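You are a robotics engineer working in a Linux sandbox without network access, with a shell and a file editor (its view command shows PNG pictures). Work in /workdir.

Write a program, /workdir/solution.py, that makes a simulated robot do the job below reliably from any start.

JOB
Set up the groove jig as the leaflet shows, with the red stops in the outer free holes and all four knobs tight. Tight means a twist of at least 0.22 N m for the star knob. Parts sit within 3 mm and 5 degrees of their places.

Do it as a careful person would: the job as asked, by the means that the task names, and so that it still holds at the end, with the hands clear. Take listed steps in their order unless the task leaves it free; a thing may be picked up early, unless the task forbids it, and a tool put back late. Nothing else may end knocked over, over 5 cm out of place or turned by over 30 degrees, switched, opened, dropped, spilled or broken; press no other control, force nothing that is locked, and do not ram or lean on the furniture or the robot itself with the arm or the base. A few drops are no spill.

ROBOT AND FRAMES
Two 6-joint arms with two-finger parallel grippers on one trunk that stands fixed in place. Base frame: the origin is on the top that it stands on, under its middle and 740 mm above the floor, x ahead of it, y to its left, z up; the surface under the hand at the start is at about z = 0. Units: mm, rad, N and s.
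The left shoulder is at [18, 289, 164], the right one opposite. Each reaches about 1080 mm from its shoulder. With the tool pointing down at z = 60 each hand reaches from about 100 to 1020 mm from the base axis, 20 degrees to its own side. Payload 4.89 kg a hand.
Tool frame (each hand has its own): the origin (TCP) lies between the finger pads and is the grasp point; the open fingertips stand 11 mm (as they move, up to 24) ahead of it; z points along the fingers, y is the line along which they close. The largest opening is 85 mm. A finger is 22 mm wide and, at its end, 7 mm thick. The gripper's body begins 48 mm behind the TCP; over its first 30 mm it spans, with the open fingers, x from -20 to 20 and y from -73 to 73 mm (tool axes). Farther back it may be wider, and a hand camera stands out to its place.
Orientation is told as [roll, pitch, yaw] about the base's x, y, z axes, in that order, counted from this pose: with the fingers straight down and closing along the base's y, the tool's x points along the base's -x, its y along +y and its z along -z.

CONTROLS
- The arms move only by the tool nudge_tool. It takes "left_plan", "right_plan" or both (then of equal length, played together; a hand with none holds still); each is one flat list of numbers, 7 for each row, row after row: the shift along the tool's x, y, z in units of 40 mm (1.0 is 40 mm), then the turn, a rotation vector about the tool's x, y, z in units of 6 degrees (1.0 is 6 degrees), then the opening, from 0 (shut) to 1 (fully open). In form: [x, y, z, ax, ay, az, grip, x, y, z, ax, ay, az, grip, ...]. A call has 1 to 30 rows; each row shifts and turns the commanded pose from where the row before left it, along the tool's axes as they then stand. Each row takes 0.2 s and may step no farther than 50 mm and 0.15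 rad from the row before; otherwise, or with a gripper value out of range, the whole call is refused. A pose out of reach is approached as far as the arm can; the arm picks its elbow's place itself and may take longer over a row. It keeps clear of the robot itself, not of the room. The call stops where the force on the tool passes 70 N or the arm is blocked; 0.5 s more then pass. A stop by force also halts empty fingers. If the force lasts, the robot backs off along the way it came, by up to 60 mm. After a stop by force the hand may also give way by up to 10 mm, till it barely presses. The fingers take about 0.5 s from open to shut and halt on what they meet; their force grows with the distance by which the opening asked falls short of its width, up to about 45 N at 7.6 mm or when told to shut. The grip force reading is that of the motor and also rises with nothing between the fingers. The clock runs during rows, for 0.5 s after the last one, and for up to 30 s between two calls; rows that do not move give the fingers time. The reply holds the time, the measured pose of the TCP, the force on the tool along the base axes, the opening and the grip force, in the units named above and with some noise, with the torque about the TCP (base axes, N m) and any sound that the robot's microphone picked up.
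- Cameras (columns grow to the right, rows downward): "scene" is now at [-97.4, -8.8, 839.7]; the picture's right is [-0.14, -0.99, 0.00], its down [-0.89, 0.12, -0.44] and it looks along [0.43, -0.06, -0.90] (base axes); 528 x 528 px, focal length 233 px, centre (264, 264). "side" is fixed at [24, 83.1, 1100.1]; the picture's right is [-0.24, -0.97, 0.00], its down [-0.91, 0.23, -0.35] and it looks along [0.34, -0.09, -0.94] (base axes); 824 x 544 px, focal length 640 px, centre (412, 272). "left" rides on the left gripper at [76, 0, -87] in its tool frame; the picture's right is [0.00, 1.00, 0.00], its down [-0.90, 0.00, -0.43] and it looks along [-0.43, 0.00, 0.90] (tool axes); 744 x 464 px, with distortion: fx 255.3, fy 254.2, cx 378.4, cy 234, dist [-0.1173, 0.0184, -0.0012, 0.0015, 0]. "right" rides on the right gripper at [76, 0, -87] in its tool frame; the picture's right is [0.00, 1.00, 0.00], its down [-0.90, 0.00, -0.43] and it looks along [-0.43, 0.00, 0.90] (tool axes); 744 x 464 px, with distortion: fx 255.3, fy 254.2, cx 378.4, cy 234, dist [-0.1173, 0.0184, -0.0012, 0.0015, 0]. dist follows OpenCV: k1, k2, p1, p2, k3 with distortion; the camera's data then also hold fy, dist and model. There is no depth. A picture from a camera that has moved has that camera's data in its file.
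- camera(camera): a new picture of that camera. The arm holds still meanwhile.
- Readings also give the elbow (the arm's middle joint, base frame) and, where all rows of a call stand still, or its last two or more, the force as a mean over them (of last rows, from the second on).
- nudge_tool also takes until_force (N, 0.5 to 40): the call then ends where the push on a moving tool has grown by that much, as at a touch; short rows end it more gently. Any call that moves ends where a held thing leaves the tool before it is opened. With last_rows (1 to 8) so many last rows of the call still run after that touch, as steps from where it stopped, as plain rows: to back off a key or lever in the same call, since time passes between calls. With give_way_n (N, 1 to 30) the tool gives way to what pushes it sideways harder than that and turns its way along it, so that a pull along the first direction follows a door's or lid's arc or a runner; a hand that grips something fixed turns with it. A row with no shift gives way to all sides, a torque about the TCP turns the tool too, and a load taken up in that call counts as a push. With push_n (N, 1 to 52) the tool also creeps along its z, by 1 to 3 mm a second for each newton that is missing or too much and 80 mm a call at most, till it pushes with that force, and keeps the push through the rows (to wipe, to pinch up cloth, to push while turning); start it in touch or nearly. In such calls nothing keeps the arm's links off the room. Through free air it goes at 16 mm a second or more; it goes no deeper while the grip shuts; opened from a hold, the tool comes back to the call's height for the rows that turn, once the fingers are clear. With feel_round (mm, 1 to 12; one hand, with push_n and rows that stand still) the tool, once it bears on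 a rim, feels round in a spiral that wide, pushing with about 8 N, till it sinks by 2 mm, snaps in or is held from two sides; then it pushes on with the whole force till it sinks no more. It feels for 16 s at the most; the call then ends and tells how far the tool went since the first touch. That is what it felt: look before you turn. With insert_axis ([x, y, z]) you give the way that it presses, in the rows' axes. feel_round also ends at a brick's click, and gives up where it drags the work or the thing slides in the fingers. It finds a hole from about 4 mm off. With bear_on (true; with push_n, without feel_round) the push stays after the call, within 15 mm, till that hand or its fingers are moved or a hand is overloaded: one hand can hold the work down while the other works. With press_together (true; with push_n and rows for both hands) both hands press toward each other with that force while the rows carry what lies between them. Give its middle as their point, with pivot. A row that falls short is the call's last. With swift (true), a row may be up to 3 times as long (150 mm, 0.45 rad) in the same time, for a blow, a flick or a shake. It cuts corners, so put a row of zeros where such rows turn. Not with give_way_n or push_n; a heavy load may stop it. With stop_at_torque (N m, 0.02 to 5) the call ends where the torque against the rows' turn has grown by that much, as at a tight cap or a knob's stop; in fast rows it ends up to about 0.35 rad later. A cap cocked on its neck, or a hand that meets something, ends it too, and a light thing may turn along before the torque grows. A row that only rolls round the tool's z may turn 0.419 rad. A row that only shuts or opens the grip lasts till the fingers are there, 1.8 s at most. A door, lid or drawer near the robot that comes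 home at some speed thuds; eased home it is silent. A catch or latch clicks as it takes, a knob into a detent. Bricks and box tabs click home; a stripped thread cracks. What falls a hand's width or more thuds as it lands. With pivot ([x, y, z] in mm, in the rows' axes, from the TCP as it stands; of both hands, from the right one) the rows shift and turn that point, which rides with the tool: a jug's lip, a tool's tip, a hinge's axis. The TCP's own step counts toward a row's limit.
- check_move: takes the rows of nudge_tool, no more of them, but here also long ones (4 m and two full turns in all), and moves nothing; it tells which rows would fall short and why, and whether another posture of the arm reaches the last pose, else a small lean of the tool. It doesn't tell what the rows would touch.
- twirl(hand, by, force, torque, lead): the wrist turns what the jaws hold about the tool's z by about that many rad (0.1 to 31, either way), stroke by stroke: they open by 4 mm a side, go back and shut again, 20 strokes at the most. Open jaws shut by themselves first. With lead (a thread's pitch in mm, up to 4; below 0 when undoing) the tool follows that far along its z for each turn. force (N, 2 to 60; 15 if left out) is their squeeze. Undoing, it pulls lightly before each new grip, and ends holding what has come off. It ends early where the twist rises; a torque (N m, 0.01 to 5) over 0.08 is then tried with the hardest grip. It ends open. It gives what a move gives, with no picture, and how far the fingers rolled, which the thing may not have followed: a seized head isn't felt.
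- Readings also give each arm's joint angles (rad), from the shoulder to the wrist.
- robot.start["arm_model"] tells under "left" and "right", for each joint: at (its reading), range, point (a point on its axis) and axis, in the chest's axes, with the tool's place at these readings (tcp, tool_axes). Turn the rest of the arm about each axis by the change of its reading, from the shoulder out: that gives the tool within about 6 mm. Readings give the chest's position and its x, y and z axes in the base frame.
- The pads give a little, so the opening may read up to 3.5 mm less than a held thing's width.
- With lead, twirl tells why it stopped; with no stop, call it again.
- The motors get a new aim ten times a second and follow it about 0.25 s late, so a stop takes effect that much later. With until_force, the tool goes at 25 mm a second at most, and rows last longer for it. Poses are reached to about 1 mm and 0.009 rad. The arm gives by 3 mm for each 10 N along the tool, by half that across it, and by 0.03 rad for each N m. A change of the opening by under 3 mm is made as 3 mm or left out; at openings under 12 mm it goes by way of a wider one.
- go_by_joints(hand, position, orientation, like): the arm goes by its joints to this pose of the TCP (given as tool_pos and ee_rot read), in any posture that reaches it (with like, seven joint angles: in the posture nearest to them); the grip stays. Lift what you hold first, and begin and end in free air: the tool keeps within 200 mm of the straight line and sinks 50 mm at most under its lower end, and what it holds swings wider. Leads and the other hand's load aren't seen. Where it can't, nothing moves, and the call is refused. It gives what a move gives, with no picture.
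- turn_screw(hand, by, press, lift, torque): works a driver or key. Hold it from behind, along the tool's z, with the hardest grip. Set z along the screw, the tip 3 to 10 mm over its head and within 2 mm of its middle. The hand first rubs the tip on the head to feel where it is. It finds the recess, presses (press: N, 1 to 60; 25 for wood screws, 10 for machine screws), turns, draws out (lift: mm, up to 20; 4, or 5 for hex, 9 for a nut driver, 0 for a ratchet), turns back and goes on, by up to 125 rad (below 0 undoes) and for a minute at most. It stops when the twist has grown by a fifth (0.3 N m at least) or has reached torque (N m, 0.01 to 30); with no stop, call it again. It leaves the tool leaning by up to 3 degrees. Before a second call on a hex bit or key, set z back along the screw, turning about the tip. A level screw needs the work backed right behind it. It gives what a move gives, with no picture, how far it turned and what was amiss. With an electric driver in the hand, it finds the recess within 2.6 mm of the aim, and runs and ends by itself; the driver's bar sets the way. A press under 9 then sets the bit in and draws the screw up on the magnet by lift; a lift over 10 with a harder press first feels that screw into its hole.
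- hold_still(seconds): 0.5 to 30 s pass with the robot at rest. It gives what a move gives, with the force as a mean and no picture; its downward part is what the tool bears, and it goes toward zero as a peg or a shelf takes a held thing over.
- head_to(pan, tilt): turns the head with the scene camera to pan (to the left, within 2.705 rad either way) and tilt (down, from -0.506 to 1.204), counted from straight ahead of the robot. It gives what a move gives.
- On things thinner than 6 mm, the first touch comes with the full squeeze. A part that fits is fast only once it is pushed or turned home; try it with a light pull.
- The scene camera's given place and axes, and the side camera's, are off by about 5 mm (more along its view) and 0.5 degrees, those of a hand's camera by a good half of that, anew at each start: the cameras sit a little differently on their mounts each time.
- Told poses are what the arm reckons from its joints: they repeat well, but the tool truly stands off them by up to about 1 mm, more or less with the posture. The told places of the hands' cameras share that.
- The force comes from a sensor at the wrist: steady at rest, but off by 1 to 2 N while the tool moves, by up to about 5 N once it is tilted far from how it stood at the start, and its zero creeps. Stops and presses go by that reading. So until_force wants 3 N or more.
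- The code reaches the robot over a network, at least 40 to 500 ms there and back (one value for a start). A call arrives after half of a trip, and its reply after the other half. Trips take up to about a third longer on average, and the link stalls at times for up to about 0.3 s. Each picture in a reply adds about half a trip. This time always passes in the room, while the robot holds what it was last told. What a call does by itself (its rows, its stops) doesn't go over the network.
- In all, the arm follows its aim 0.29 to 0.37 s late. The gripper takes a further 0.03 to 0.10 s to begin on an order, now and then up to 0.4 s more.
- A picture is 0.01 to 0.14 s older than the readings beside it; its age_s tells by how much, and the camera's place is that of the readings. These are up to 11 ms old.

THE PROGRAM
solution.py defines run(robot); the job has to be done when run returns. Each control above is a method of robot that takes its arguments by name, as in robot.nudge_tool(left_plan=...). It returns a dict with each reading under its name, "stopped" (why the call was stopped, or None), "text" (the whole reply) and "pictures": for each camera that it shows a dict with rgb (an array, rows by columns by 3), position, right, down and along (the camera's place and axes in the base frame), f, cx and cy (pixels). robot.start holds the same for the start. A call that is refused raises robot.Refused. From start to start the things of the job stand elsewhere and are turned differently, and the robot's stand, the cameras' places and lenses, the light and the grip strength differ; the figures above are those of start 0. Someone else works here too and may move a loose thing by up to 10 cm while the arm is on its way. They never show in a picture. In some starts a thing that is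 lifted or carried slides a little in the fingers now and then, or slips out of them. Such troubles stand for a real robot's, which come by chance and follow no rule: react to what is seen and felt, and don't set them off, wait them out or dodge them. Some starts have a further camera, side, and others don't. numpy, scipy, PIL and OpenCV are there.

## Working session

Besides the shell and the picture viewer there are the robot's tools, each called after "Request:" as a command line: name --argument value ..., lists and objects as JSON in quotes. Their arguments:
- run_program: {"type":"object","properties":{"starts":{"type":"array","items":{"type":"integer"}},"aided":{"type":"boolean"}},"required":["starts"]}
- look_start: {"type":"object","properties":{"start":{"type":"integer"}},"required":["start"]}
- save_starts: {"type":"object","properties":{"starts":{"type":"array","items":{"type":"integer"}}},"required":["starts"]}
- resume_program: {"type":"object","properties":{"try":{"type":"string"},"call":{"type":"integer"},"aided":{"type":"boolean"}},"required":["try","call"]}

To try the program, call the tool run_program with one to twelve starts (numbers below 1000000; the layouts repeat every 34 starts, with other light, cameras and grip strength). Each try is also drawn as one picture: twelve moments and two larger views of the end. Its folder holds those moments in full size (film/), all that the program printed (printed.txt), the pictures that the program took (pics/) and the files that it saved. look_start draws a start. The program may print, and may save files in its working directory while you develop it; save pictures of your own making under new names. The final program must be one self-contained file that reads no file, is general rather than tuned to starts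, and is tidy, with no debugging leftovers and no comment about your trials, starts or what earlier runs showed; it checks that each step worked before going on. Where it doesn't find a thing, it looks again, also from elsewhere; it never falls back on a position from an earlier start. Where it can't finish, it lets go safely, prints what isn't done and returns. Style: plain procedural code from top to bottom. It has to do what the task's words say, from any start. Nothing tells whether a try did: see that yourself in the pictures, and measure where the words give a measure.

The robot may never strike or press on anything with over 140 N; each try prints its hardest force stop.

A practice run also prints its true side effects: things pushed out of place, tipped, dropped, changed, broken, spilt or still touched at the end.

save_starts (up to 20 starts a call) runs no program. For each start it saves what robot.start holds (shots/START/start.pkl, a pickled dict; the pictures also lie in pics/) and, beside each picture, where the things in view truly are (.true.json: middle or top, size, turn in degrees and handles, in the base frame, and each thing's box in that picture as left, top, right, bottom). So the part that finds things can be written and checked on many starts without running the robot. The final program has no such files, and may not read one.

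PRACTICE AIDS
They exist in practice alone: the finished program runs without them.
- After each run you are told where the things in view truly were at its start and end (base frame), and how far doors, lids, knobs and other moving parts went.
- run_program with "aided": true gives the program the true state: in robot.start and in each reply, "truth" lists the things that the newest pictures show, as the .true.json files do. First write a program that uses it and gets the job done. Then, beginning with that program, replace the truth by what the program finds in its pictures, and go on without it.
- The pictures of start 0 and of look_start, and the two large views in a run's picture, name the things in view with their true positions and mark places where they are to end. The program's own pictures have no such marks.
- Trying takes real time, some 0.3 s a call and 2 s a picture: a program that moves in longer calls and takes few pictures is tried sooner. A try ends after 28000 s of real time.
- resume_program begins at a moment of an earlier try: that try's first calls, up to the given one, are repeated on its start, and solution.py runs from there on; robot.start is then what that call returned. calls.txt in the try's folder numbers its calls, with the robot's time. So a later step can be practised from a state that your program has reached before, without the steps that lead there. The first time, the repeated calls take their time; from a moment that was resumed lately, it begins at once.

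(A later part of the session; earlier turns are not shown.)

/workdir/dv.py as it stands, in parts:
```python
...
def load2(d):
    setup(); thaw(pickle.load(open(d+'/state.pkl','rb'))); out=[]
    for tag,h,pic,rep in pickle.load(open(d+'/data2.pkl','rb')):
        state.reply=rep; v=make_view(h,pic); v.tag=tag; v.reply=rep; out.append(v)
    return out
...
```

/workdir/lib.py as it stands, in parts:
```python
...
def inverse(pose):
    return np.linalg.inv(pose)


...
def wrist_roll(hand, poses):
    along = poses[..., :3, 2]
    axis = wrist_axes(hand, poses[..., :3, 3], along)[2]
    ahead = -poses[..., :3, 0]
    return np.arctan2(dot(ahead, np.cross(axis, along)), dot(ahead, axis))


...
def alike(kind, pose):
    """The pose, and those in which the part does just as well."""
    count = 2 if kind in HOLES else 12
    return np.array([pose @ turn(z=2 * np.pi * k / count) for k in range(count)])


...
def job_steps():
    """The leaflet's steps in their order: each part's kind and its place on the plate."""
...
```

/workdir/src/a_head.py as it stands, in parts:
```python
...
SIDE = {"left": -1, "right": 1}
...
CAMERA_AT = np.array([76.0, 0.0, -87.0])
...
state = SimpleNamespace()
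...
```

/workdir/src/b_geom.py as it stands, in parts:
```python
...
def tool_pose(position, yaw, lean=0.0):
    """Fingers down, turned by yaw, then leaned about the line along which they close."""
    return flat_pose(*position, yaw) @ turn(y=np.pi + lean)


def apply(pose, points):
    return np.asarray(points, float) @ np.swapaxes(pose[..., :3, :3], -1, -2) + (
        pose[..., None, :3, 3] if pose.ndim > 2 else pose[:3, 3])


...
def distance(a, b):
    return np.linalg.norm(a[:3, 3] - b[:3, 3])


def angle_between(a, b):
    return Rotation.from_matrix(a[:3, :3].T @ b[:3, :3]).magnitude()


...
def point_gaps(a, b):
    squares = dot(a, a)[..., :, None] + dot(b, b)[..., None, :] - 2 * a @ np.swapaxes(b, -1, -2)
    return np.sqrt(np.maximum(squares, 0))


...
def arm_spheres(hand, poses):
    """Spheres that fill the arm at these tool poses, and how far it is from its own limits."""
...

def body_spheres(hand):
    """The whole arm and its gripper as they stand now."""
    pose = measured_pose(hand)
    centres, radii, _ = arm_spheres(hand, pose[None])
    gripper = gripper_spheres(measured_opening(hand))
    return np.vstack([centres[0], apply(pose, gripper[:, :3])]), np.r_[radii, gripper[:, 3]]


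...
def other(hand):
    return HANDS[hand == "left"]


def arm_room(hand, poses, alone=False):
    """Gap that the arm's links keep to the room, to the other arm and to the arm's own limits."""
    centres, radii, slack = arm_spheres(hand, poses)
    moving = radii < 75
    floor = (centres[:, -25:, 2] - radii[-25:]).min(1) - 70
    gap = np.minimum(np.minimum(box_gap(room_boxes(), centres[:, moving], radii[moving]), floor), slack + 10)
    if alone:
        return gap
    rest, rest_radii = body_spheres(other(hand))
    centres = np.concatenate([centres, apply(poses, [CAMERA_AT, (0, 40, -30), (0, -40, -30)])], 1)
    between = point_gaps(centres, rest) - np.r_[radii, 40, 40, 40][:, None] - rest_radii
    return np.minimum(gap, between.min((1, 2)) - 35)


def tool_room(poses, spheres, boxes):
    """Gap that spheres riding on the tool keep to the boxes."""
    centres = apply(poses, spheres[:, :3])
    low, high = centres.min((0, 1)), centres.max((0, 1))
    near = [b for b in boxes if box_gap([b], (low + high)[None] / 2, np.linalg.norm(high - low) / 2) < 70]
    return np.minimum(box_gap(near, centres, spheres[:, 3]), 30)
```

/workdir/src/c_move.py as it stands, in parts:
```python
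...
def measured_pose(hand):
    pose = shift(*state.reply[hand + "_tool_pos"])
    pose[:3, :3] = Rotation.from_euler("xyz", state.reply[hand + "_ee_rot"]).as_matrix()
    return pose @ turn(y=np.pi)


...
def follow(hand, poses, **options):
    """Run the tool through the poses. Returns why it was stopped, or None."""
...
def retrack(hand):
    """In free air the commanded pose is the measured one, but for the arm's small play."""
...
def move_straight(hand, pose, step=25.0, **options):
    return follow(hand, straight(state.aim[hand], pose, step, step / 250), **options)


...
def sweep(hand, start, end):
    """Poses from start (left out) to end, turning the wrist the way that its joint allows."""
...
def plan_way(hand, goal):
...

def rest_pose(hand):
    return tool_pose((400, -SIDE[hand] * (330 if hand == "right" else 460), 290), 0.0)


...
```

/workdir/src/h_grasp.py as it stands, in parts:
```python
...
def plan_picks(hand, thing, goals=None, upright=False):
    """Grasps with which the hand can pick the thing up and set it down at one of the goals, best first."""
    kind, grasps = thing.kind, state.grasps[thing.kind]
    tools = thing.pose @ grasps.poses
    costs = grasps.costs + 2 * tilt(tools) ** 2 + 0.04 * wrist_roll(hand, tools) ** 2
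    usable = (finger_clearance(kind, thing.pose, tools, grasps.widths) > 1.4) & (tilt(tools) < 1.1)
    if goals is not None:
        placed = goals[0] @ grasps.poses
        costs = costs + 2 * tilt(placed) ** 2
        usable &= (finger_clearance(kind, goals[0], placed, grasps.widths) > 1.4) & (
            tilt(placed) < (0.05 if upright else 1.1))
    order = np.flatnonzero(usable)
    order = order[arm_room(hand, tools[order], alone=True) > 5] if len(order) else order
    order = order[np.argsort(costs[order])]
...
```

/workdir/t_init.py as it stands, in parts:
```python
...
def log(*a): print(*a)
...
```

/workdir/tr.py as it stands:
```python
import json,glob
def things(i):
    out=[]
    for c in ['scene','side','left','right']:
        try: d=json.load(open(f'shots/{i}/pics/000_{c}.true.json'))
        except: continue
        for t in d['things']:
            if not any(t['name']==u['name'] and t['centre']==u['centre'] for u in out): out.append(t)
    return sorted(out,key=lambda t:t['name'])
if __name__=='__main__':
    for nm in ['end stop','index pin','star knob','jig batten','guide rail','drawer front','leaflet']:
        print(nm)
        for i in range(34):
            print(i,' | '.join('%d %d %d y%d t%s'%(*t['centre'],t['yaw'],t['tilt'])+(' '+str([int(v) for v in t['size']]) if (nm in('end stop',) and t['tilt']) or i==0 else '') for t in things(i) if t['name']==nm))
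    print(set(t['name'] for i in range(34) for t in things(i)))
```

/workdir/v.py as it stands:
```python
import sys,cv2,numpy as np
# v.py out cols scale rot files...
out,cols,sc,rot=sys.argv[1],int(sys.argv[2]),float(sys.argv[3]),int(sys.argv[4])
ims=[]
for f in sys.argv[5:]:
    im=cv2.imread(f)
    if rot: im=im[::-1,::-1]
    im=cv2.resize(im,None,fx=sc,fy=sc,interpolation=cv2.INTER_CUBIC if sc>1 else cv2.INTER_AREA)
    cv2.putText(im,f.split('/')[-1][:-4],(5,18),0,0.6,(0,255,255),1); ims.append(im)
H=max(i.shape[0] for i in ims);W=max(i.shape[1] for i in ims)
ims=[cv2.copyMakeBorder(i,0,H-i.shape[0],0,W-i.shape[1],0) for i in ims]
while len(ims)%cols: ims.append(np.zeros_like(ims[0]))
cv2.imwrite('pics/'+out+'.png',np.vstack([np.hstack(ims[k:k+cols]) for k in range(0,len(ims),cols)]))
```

```bash
cd /workdir && tail -9 runs/015_start59/calls.txt; ls runs/015_start59/film | tail -3; python3 - <<'E'
from dv import *
np.set_printoptions(suppress=True,precision=3)
V=load2('runs/015_start59'); t=state.held['left']; P=job_steps()[2][1]
print(state.aim['left']); print(t.in_hand); print(state.plate@alike('front',P)@inverse(t.in_hand)); print(wrist_roll('left',state.plate@alike('front',P)@inverse(t.in_hand)))
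E
python3 v.py a 3 1 0 $(ls runs/015_start59/film/* | tail -3)
```

```text
96 152.3 s nudge_tool
97 154.4 s nudge_tool
98 154.7 s check_move
99 158.9 s nudge_tool
100 159.2 s check_move
101 161.7 s nudge_tool
102 162.0 s check_move
103 168.8 s nudge_tool
104 169.9 s nudge_tool
09_134s.png
10_159s.png
11_170s.png
[[ -0.028  -1.     -0.004 393.3  ]
 [ -0.999   0.028  -0.024  -3.1  ]
 [  0.024   0.003  -1.     68.1  ]
 [  0.      0.      0.      1.   ]]
[[ -1.      0.004  -0.002 -27.177]
 [  0.004   1.      0.004  -0.036]
 [  0.002   0.004  -1.     22.334]
 [  0.      0.      0.      1.   ]]
[[[ -0.004  -1.     -0.004 396.125]
  [ -1.      0.004   0.002  -2.447]
  [ -0.002   0.004  -1.     40.279]
  [  0.      0.      0.      1.   ]]

 [[  0.004   1.      0.004 396.249]
  [  1.     -0.004  -0.002  51.997]
  [ -0.002   0.004  -1.     40.279]
  [  0.      0.      0.      1.   ]]]
[ 2.214 -1.017]
```

View /workdir/pics/a.png

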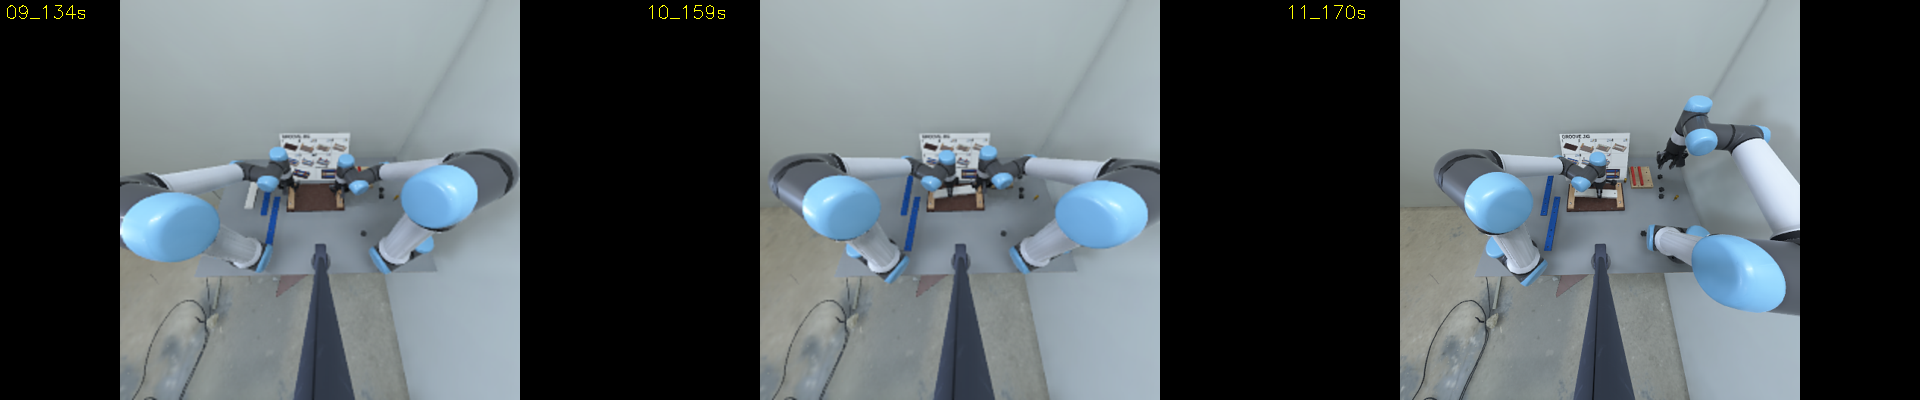

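```bash
cd /workdir && python3 - <<'E'
p='/workdir/src/b_geom.py'; s=open(p).read()
s=s.replace('''def body_spheres(hand):
    """The whole arm and its gripper as they stand now."""
    pose = measured_pose(hand)
    centres''','''def body_spheres(hand, pose):
    """The whole arm and its gripper, with the tool at that pose."""
    centres''')
a=s.index("    if alone:\n        return gap"); b=s.index("def tool_room")
s=s[:a]+'''    return gap if alone else np.minimum(gap, arms_gap(hand, poses, measured_pose(other(hand))) - 35)


def arms_gap(hand, poses, other_pose):
    centres, radii, _ = arm_spheres(hand, poses)
    centres = np.concatenate([centres, apply(poses, [CAMERA_AT, (0, 40, -30), (0, -40, -30)])], 1)
    rest, rest_radii = body_spheres(other(hand), other_pose)
    return (point_gaps(centres, rest) - np.r_[radii, 40, 40, 40][:, None] - rest_radii).min((1, 2))


'''+s[b:]
open(p,'w').write(s)
p='/workdir/src/d_cam.py'; s=open(p).read()
s=s.replace("body_spheres(hand)","body_spheres(hand, view.tool)").replace("body_spheres(other(hand))","body_spheres(other(hand), measured_pose(other(hand)))")
open(p,'w').write(s)
p='/workdir/src/c_move.py'; s=open(p).read()
a=s.index("def rest_pose")
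s=s[:a]+'''def rest_poses(hand):
    """Poses in which the arm waits, clear of the jig."""
    poses = np.array([tool_pose((x, -SIDE[hand] * y, z), yaw) for yaw in (0, -SIDE[hand] * 0.8)
                      for x, y, z in ((380, 470, 300), (380, 330, 300), (360, 330, 520), (480, 330, 560), (300, 620, 300))])
    return poses[arm_room(hand, poses, alone=True) > 12]


def make_room(hand, busy):
    """Take this arm out of the way of the other one, which is to pass through those poses."""
    gap = arms_gap(other(hand), busy, state.aim[hand]).min()
    if gap > 110 or state.held[hand] is not None:
        return
    rests = rest_poses(hand)
    gaps = np.array([arms_gap(other(hand), busy, pose).min() for pose in rests])
    for index in np.argsort(-np.minimum(gaps, 160), kind="stable")[:3]:
        if gaps[index] > gap + 10 and go_to(hand, rests[index]):
            return


def go_to(hand, goal):
    retrack(hand)
    poses = plan_way(hand, goal)
    if poses is None or (why := follow(hand, poses)):
        log('  NO WAY', hand, goal[:3, 3].round(), poses is not None and why)
        return False
    retrack(hand)
    if distance(state.aim[hand], goal) > 2 or angle_between(state.aim[hand], goal) > 0.015:
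        log('  OFF', hand, distance(state.aim[hand], goal), angle_between(state.aim[hand], goal), state.reply['text'][:200])
        move_straight(hand, goal)
        retrack(hand)
    return distance(state.aim[hand], goal) < 4 and angle_between(state.aim[hand], goal) < 0.04


def travel(hand, goal):
    """Go to the goal through free air. Returns whether the tool got there."""
    make_room(other(hand), sweep(hand, state.aim[hand], goal)[::-3])
    return go_to(hand, goal)
'''
open(p,'w').write(s)
p='/workdir/src/h_grasp.py'; s=open(p).read()
s=s.replace("""0.04 * wrist_roll(hand, tools) ** 2
    usable""","""0.04 * wrist_roll(hand, tools) ** 2 + max(
        SIDE[hand] * thing.pose[1, 3], 0) / 300
    usable""")
open(p,'w').write(s)
E
./mk.sh t_init.py t_mech.py; echo /workdir/runs/015_start59/cp_089.pkl > resume.txt
```

```text
(no output)
```

Request:
resume_program --try "runs/015_start59" --call 89

```text
start 59: the program ran to its end; ended at 341 s after 114 calls; force stops 0; side effects: star knob is still touched; picture: runs/016_start59/film.png
truly, at the start (base frame, mm): drawer front middle [452.0, 439.0, 9.0], turned -1.0 degrees; jig batten middle [233.0, -48.0, 10.0], turned 7.0 degrees; guide rail middle [234.0, 281.0, 5.0], turned 178.0 degrees; end stop middle [546.0, -236.0, 26.0], turned -90.0 degrees; index pin middle [362.0, -478.0, 29.0], turned 48.0 degrees; jig batten middle [314.0, -313.0, 10.0], turned 85.0 degrees; guide rail middle [445.0, 343.0, 5.0], turned 180.0 degrees; end stop middle [546.0, -286.0, 26.0], turned -90.0 degrees; index pin middle [499.0, -175.0, 29.0], turned 73.0 degrees; star knob middle [438.0, -412.0, 12.0], turned 0.0 degrees; star knob middle [387.0, -399.0, 12.0], turned -87.0 degrees;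 star knob middle [145.0, -245.0, 12.0], turned -86.0 degrees; star knob middle [544.0, -425.0, 12.0], turned -70.0 degrees; leaflet middle [630.0, 20.0, 133.0], turned -90.0 degrees
truly, at the end (base frame, mm): drawer front middle [396.0, 24.0, 27.0], turned -90.0 degrees; jig batten middle [397.0, 175.0, 28.0], turned 90.0 degrees; guide rail middle [334.0, 25.0, 42.0], turned 90.0 degrees; end stop middle [546.0, -236.0, 26.0], turned -90.0 degrees; index pin middle [396.0, -93.0, 37.0], turned 100.0 degrees; jig batten middle [397.0, -126.0, 28.0], turned 90.0 degrees; guide rail middle [458.0, 25.0, 42.0], turned 90.0 degrees; end stop middle [546.0, -286.0, 26.0], turned -90.0 degrees; index pin middle [396.0, 141.0, 37.0], turned 108.0 degrees; star knob middle [438.0, -412.0, 12.0], turned 0.0 degrees; star knob middle [387.0, -399.0, 12.0], turned -87.0 degrees; star knob middle [145.0, -245.0, 12.0], turned -86.0 degrees; star knob middle [457.0, 174.0, 77.0], turned 0.0 degrees; leaflet middle [630.0, 20.0, 133.0], turned -90.0 degrees
62.5
left_grip_force: 0.0
lef
  held 0.8 0.8 [ 0.39  0.06 -0.2 ] [0.    0.008 0.   ]
  plate 1.0 48 [-0.07  0.    0.03] -0.2
  lower None [ 0.  -0.5 -0. ] [ 0.2   0.1   0.2  -0.03  0.01 -0.01]
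  seat stopped in row 6 (ri [ 0.5 -0.2  0.5] [0.7  0.1  0.1  0.01 0.06 0.  ]
  plate 1.0 50 [-0.14  0.    0.02] -0.2
  seated 0.81 35 [0.06 0.53 0.09] [-0. -0. -0.]
# 131 pin t=210
pick pin right 0.89 [ 0.3  0.1 -0. ] 0.003 tilt 0.0
  grasp None 17.2 [-0.3  0.5  0. ] [-0.5, 0.1, 0.5]
  held 0.79 0.79 [ 0.1  -0.46 -0.4 ] [0.002 0.01  0.   ]
  plate 0.98 64 [-0.01 -0.25  0.02] 0.0
  lower None [ 0.3 -0.6  0.1] [ 0.3  -0.2  -0.1   0.06  0.03  0.01]
  seat stopped in row 6 (ri [ 0.8 -0.3  0.6] [-0.3   0.2   0.2  -0.04 -0.08  0.  ]
  plate 0.99 69 [ 0.05 -0.02  0.03] 0.1
  seated 0.8 35 [-0.42  0.09  0.09] [-0. -0. -0.]
# 149 rail t=242
pick rail left 1.0 [ 0.1 -0.2 -1.2] 0.001 tilt 0.0
  grasp None 38.1 [ 0.4  0.3 -0.1] [-0.6, -0.7, 2.6]
  held 1.0 1.0 [ 0.67 -0.26 -0.9 ] [ 0.    -0.002 -0.001]
  plate 0.99 54 [-0.03 -0.   -0.1 ] 0.1
  lower None [-0.5 -0.1 -0.3] [ 0.4   0.   -0.1   0.    0.07  0.01]
  seat stopped in row 6 (le [-0.4 -0.2  1. ] [ 0.1  -0.3  -2.1  -0.09  0.06 -0.01]
  plate 0.92 58 [ 0.22  0.   -0.08] 0.1
  seated 0.95 138 [ 0.48 -0.43  0.51] [ 0.    -0.001  0.002]
# 169 rail t=277
pick rail left 0.98 [-0.4 -0.6 -1.6] 0.008 tilt 0.17
  grasp None 38.1 [ 0.7  0.1 -0.9] [-1.2, -0.2, 1.1]
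  OFF left 2.892945896838803 0.011479410457148634 time_s: 300.1
left_tool_pos: [333.7, 19.4, 92.9]
left_ee_rot: [-0.005, 0.182, -1.583]
left_wrist_force: [0.1, -0.3, -2.6]
left_wrist_torque: [-0.02, 0.03, 0.01]
left_opening: 38.1
left_grip_force: 43.
  held 1.0 1.0 [2.12 0.04 0.18] [-0.002 -0.015  0.007]
  plate 1.0 20 [-0.14 -0.    0.01] 0.1
  lower None [-0.  -0.4 -0.3] [-0.1  -2.4   0.7  -0.06  0.04  0.02]
  seat stopped in row 6 (le [-0.  -0.7  0.6] [-0.8  -1.4  -3.6  -0.03 -0.1  -0.08]
  plate 1.0 31 [-0.1  -0.    0.01] 0.2
  seated 0.99 133 [-0.53 -0.13  0.16] [-0.     0.001  0.005]
# 188 knob t=312
pick knob right 0.88 [-0.2  0.3 -0. ] 0.008 tilt 0.0
  grasp None 31.9 [-0.1  0.7  0.4] [-0.1, 0.1, 0.4]
  OFF left 2.5337718918639824 0.010041500867253517 time_s: 333.1
left_tool_pos: [382.5, 470.4, 299.9]
left_ee_rot: [-0.006, 0.007, -0.004]
left_wrist_force: [0.1, -0.2, 0.4]
left_wrist_torque: [0.0, 0.04, -0.02]
left_opening: 48.4
left_grip_force: 0.0
  held 0.67 0.67 [-0.28 -0.21  0.71] [ 0.    -0.001  0.001]
  plate 1.0 20 [-0.03  0.   -0.  ] -0.1
# 203 at knob t=341
```

```bash
cd /workdir && cat mk.sh && wc -l src/*.py t_*.py && cat src/a_head.py src/b_geom.py
```

```text
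#!/bin/bash
cd /workdir; cat src/*.py > lib.py; cat lib.py $@ > solution.py; python3 -m py_compile solution.py
   67 src/a_head.py
  274 src/b_geom.py
  187 src/c_move.py
  133 src/d_cam.py
  155 src/e_fit.py
  263 src/f_find.py
   95 src/g_survey.py
  100 src/h_grasp.py
  166 src/i_handle.py
   14 src/j_job.py
   14 t_close.py
   23 t_collect.py
   41 t_init.py
   26 t_mech.py
    9 t_x.py
 1567 total
"""Set up the groove jig: battens, drawer front, index pins, guide rails, star knobs, end stops.

Lengths are in mm and angles in rad. A pose is a 4 x 4 matrix in the robot's base frame.
A part's frame has its origin in the middle of its underside, x along it and z up.
"""
from dataclasses import dataclass
from itertools import product
from types import SimpleNamespace

import cv2
import numpy as np
from scipy.ndimage import map_coordinates
from scipy.optimize import least_squares
from scipy.spatial.transform import Rotation

# The parts: length, width and height, and where their holes lie along them.
SIZE = {"plate": (200, 360, 18), "batten": (180, 36, 19), "front": (262, 52, 18),
        "rail": (340, 38, 10), "stop": (156, 18, 16), "pin": (18, 18, 58),
        "knob": (35, 32, 24), "holder": (180, 144, 22), "leaflet": (420, 305, 1)}
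HOLES = {"batten": (-62, 62), "front": (-117, 117), "rail": (-150, -92, -55, 55, 92, 150),
         "stop": ()}
HOLE_RADIUS = 4.3
LEAST_SHARE = {"batten": 0.6, "front": 0.62, "pin": 0.4, "rail": 0.55, "knob": 0.55, "stop": 0.45}
NEEDED = {"batten": 2, "front": 1, "pin": 2, "rail": 2, "knob": 4, "stop": 2}
PEG_LENGTH, PEG_PITCH = 9, 62
PIN_SHAFT, KNOB_HUB = 28, 12
PIN_PROFILE = ((3, 0), (4, 1), (4, 14), (4, 27.9), (9, 28), (9, 32), (7.4, 36), (7.2, 42), (7.5, 47),
               (8.8, 52), (8.8, 56), (7.5, 58))

# The jig and its bench, in the frame of the base plate (x away from the robot, y to its left).
STUDS = ((62, 150), (-62, 150), (62, -150), (-62, -150))
STUD_TOP = 57
PIN_HOLES = ((0, 117), (0, -117))
PLATE_SCREWS = ((90, 100), (-90, 100), (90, -100), (-90, -100))
BACK_WALL, SIDE_WALL, BENCH_LEFT, BENCH_FRONT = 354, -620, 620, -446
HOLDER_AT, LEAFLET_AT = (150, -310), (237, 0)
LEAFLET_PROFILE = ((-96, 0), (55, 265), (96, 0))
LEAFLET_WIDTH = 420

# Handling: the fingers' gap a side (with a cost) and how far above its place a part is lined up.
PICK_GAPS, RELEASE_GAP, PICK_RISE = ((10, 0.0), (5, 0.3)), 4, 55
ENTRY = {"batten": 39, "front": 19, "pin": 28, "rail": 20, "knob": 10, "stop": 9}
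HOVER = {kind: height + 7 for kind, height in ENTRY.items()}

# The robot.
HANDS = ("left", "right")
SIDE = {"left": -1, "right": 1}
UPPER_ARM, FOREARM, WRIST_OFFSET, WRIST_LINK, WRIST_TO_TCP = 425, 392, 134, 100, 242
MAX_ROLL, MAX_OPENING = 2.9, 85
CAMERA_AT = np.array([76.0, 0.0, -87.0])
UP = np.array([0.0, 0.0, 1.0])

state = SimpleNamespace()


@dataclass(eq=False)
class Thing:
    """A part, with the share of its edges that were seen and, when held, its pose in the tool's frame."""
    kind: str
    pose: np.ndarray
    share: float = 1.0
    in_hand: np.ndarray = None
    width: float = 0.0


class Failure(Exception):
    """A step can't be done."""


# ---------------------------------------------------------------- geometry

def shift(x=0.0, y=0.0, z=0.0):
    pose = np.eye(4)
    pose[:3, 3] = x, y, z
    return pose


def turn(x=0.0, y=0.0, z=0.0):
    pose = np.eye(4)
    pose[:3, :3] = Rotation.from_rotvec([x, y, z]).as_matrix()
    return pose


def flat_pose(x, y, z, yaw):
    return shift(x, y, z) @ turn(z=yaw)


def tool_pose(position, yaw, lean=0.0):
    """Fingers down, turned by yaw, then leaned about the line along which they close."""
    return flat_pose(*position, yaw) @ turn(y=np.pi + lean)


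def apply(pose, points):
    return np.asarray(points, float) @ np.swapaxes(pose[..., :3, :3], -1, -2) + (
        pose[..., None, :3, 3] if pose.ndim > 2 else pose[:3, 3])


def inverse(pose):
    return np.linalg.inv(pose)


def unit(vector):
    return vector / np.linalg.norm(vector, axis=-1, keepdims=True)


def dot(a, b):
    return (a * b).sum(-1)


def yaw_of(pose):
    return np.arctan2(pose[1, 0], pose[0, 0])


def distance(a, b):
    return np.linalg.norm(a[:3, 3] - b[:3, 3])


def angle_between(a, b):
    return Rotation.from_matrix(a[:3, :3].T @ b[:3, :3]).magnitude()


def chain(start, end, count):
    """Evenly spaced points from start to end, along the last axis but one."""
    share = np.linspace(0, 1, count)[:, None]
    return start[..., None, :] * (1 - share) + end[..., None, :] * share


def box(pose, low, high):
    low, high = np.array(low, float), np.array(high, float)
    return pose @ shift(*(low + high) / 2), (high - low) / 2


def part_box(kind, pose):
    length, width, height = SIZE[kind]
    return box(pose, (-length / 2, -width / 2, 0), (length / 2, width / 2, height))


def thing_box(kind, pose, margin=0.0):
    """The box round a part; round a pin, round its head."""
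    length, width, height = SIZE[kind]
    return box(pose, (-length / 2 - margin, -width / 2 - margin, PIN_SHAFT * (kind == "pin") - margin),
               (length / 2 + margin, width / 2 + margin, height + margin))


def middle(kind, pose):
    return pose[..., :3, 3] + pose[..., :3, 2] * SIZE[kind][2] / 2


def box_gap(boxes, centres, radii):
    """Least gap between the boxes and the spheres, for each set of spheres."""
    gap = np.full(centres.shape[:-2], np.inf)
    for pose, half in boxes:
        beyond = np.abs((centres - pose[:3, 3]) @ pose[:3, :3]) - half
        outside = np.linalg.norm(np.maximum(beyond, 0), axis=-1)
        gap = np.minimum(gap, (outside + np.minimum(beyond.max(-1), 0) - radii).min(-1))
    return gap


def point_gaps(a, b):
    squares = dot(a, a)[..., :, None] + dot(b, b)[..., None, :] - 2 * a @ np.swapaxes(b, -1, -2)
    return np.sqrt(np.maximum(squares, 0))


# ---------------------------------------------------------------- the robot's shape

def wrist_axes(hand, position, along):
    """The arm's forward and sideways directions and the axis of its middle wrist joint."""
    reach = (position - WRIST_TO_TCP * along - state.shoulder[hand])[..., :2]
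    radius = np.maximum(np.linalg.norm(reach, axis=-1), WRIST_OFFSET)
    heading = np.arctan2(reach[..., 1], reach[..., 0]) - SIDE[hand] * np.arcsin(WRIST_OFFSET / radius)
    forward = np.stack([np.cos(heading), np.sin(heading), 0 * heading], -1)
    left = np.cross(UP, forward)
    return forward, SIDE[hand] * left, unit(np.cross(along, left))


def wrist_roll(hand, poses):
    along = poses[..., :3, 2]
    axis = wrist_axes(hand, poses[..., :3, 3], along)[2]
    ahead = -poses[..., :3, 0]
    return np.arctan2(dot(ahead, np.cross(axis, along)), dot(ahead, axis))


def pose_with_roll(hand, position, along, roll):
    axis = wrist_axes(hand, position, along)[2]
    x = -(np.cos(roll)[..., None] * axis + np.sin(roll)[..., None] * np.cross(axis, along))
    poses = np.tile(np.eye(4), position.shape[:-1] + (1, 1))
    poses[..., :3, :] = np.stack([x, np.cross(along, x), along, position], -1)
    return poses


def arm_spheres(hand, poses):
    """Spheres that fill the arm at these tool poses, and how far it is from its own limits."""
    position, along = poses[:, :3, 3], poses[:, :3, 2]
    forward, inward, axis = wrist_axes(hand, position, along)
    shoulder = np.broadcast_to(state.shoulder[hand], position.shape)
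    wrist3 = position - WRIST_TO_TCP * along
    wrist2 = wrist3 - WRIST_LINK * axis
    wrist1 = wrist2 - (WRIST_OFFSET - 7) * inward
    out, rise = dot(wrist1 - shoulder, forward), (wrist1 - shoulder)[:, 2]
    span = np.hypot(out, rise)
    lift = np.arctan2(rise, out) + np.arccos(np.clip(
        (UPPER_ARM ** 2 + span ** 2 - FOREARM ** 2) / (2 * UPPER_ARM * span), -1, 1))
    elbow = shoulder + UPPER_ARM * (np.cos(lift)[:, None] * forward + np.sin(lift)[:, None] * UP)
    # Each link: its spheres, their radius, and the room that the controller keeps round it.
    links = [(chain(shoulder * [1, 1, 0], shoulder - 100 * UP, 2), 75, 90),
             (chain(shoulder - 70 * UP, shoulder + 15 * UP, 3), 62, 66),
             (chain(shoulder, shoulder + 150 * inward, 4), 62, 68),
             (chain(shoulder + 138 * inward, elbow + 138 * inward, 12), 52, 75),
             (chain(elbow + 150 * inward, elbow + 15 * inward, 4), 62, 62),
             (chain(elbow + 7 * inward, wrist1, 11), 42, 64),
             (chain(wrist1 - 20 * inward, wrist2, 5), 43, None),
             (chain(wrist2 - 20 * axis, wrist3, 4), 43, None),
             (chain(wrist3 - 20 * along, position - 130 * along, 5), 42, None)]
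    tool = np.array([[0, 0, -242, 95], [0, 0, -190, 95], [0, 0, -142, 92], [0, 0, -105, 78],
                     [0, 0, -70, 78], [0, 45, -65, 52], [0, -45, -65, 52], [0, 30, 10, 27],
                     [0, -30, 10, 27], [*CAMERA_AT, 42]])
    tool_centres = apply(poses, tool[:, :3])
    slack = [span - 162, UPPER_ARM + FOREARM - 25 - span, 200 * (MAX_ROLL - np.abs(wrist_roll(hand, poses))),
             200 * (0.9 - np.abs(dot(along, inward))), 200 * (forward[:, 0] + 0.8)]
    slack += [(point_gaps(centres, tool_centres) - tool[:, 3]).min((1, 2)) - room
              for centres, _, room in links if room]
    return (np.concatenate([link[0] for link in links], 1),
            np.concatenate([np.full(link[0].shape[1], float(link[1])) for link in links]),
            np.min(slack, 0))


def fingertip(opening):
    """How far the fingertips stand ahead of the TCP."""
    return 11 + 57 * (np.cos(np.arcsin(opening / 114 - 0.105)) - 0.766)


def gripper_spheres(opening):
    """Rows of x, y, z and radius in the tool frame: fingers, links, body and camera."""
    tip, half = fingertip(opening), opening / 2
    spheres = [(0, 0, -100, 38), (0, 0, -130, 38), (0, 0, -68, 20), (55, 0, -122, 14)]
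    spheres += [(x, y, -54, 7) for x in (-9, 9) for y in (-11, 0, 11)]
    for side in (-1, 1):
        spheres += [(x, side * (half + 3.7), tip - back, 3.7)
                    for x in (-7.5, 0, 7.5) for back in (3.7, 11, 18, 26, 33)]
        knuckle, root = np.array([half + 25, tip - 51]), np.array([half + 8, tip - 40])
        joints = np.vstack([chain(root, knuckle, 3), chain(root, np.array([13, -77]), 4)[1:],
                            chain(knuckle, np.array([56 + opening / 14, -63 - opening / 3.5]), 4)[1:]])
        spheres += [(x, side * y, z, 8) for y, z in joints for x in (-10, 0, 10)]
        spheres.append((0, side * 24, -68, 20))
    return np.array(spheres + [(81, 0, -99, 29)], float)


def part_spheres(kind):
    """Rows of x, y, z and radius that fill a part, in its own frame."""
    length, width, height = SIZE[kind]
    if kind == "pin":
        return np.array([(0, 0, z, 4) for z in (4, 12, 20)] + [(0, 0, z, 9) for z in (37, 49)], float)
    radius = min(width, height) / 2
    spheres = [(x, y, radius, radius)
               for x in np.linspace(radius - length / 2, length / 2 - radius, int(length / 16) + 1)
               for y in {radius - width / 2, width / 2 - radius}]
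    if kind == "stop":
        spheres += [(x, 0, 4 - PEG_LENGTH, 4) for x in (-PEG_PITCH, PEG_PITCH)]
    return np.array(spheres, float)


def load_spheres(kind, in_hand):
    spheres = part_spheres(kind)
    return np.c_[apply(in_hand, spheres[:, :3]), spheres[:, 3]]


def body_spheres(hand, pose):
    """The whole arm and its gripper, with the tool at that pose."""
    centres, radii, _ = arm_spheres(hand, pose[None])
    gripper = gripper_spheres(measured_opening(hand))
    return np.vstack([centres[0], apply(pose, gripper[:, :3])]), np.r_[radii, gripper[:, 3]]


# ---------------------------------------------------------------- the room's shape

def leaflet_boxes():
    if state.leaflet is None:
        return [box(np.eye(4), (440, -400, 0), (800, 350, 270))]
    boxes = []
    for (x0, z0), (x1, z1) in zip(LEAFLET_PROFILE, LEAFLET_PROFILE[1:]):
        panel = state.leaflet @ shift(x0, 0, z0) @ turn(y=-np.arctan2(z1 - z0, x1 - x0))
        boxes.append(box(panel, (0, -LEAFLET_WIDTH / 2, -6), (np.hypot(x1 - x0, z1 - z0), LEAFLET_WIDTH / 2, 1)))
    return boxes


def room_boxes():
    """What no link may touch: the head's pole, the leaflet and the walls."""
    boxes = [box(np.eye(4), (-150, -55, 0), (70, 55, 110)),
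             box(np.eye(4), (-220, -50, 0), (-10, 50, 950))] + leaflet_boxes()
    if state.plate is not None:
        boxes += [box(state.plate, (BACK_WALL, -2000, 0), (2000, 2000, 2000)),
                  box(state.plate, (-2000, -2000, 0), (2000, SIDE_WALL, 2000))]
    return boxes


def holder_pose():
    return state.plate @ shift(*HOLDER_AT)


def support_boxes():
    """The level tops on which a loose part may lie."""
    return [part_box("plate", state.plate), part_box("holder", holder_pose())] + [
        part_box(thing.kind, thing.pose) for thing in state.fitted if thing.kind in HOLES]


def bench_boxes(skip=None):
    """The bench and what stands on it, but for one thing."""
    boxes = [box(np.eye(4), (-2000, -2000, -500), (2000, 2000, 0))]
    if state.plate is not None:
        boxes += [part_box("plate", state.plate), part_box("holder", holder_pose())]
        boxes += [box(state.plate, (x - 4, y - 4, 0), (x + 4, y + 4, STUD_TOP)) for x, y in STUDS]
    return boxes + [part_box(thing.kind, thing.pose) for thing in state.loose + state.fitted
                    if thing is not skip]


def other(hand):
    return HANDS[hand == "left"]


def arm_room(hand, poses, alone=False):
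    """Gap that the arm's links keep to the room, to the other arm and to the arm's own limits."""
    centres, radii, slack = arm_spheres(hand, poses)
    moving = radii < 75
    floor = (centres[:, -25:, 2] - radii[-25:]).min(1) - 70
    gap = np.minimum(np.minimum(box_gap(room_boxes(), centres[:, moving], radii[moving]), floor), slack + 10)
    return gap if alone else np.minimum(gap, arms_gap(hand, poses, measured_pose(other(hand))) - 35)


def arms_gap(hand, poses, other_pose):
    centres, radii, _ = arm_spheres(hand, poses)
    centres = np.concatenate([centres, apply(poses, [CAMERA_AT, (0, 40, -30), (0, -40, -30)])], 1)
    rest, rest_radii = body_spheres(other(hand), other_pose)
    return (point_gaps(centres, rest) - np.r_[radii, 40, 40, 40][:, None] - rest_radii).min((1, 2))


def tool_room(poses, spheres, boxes):
    """Gap that spheres riding on the tool keep to the boxes."""
    centres = apply(poses, spheres[:, :3])
    low, high = centres.min((0, 1)), centres.max((0, 1))
    near = [b for b in boxes if box_gap([b], (low + high)[None] / 2, np.linalg.norm(high - low) / 2) < 70]
    return np.minimum(box_gap(near, centres, spheres[:, 3]), 30)
```

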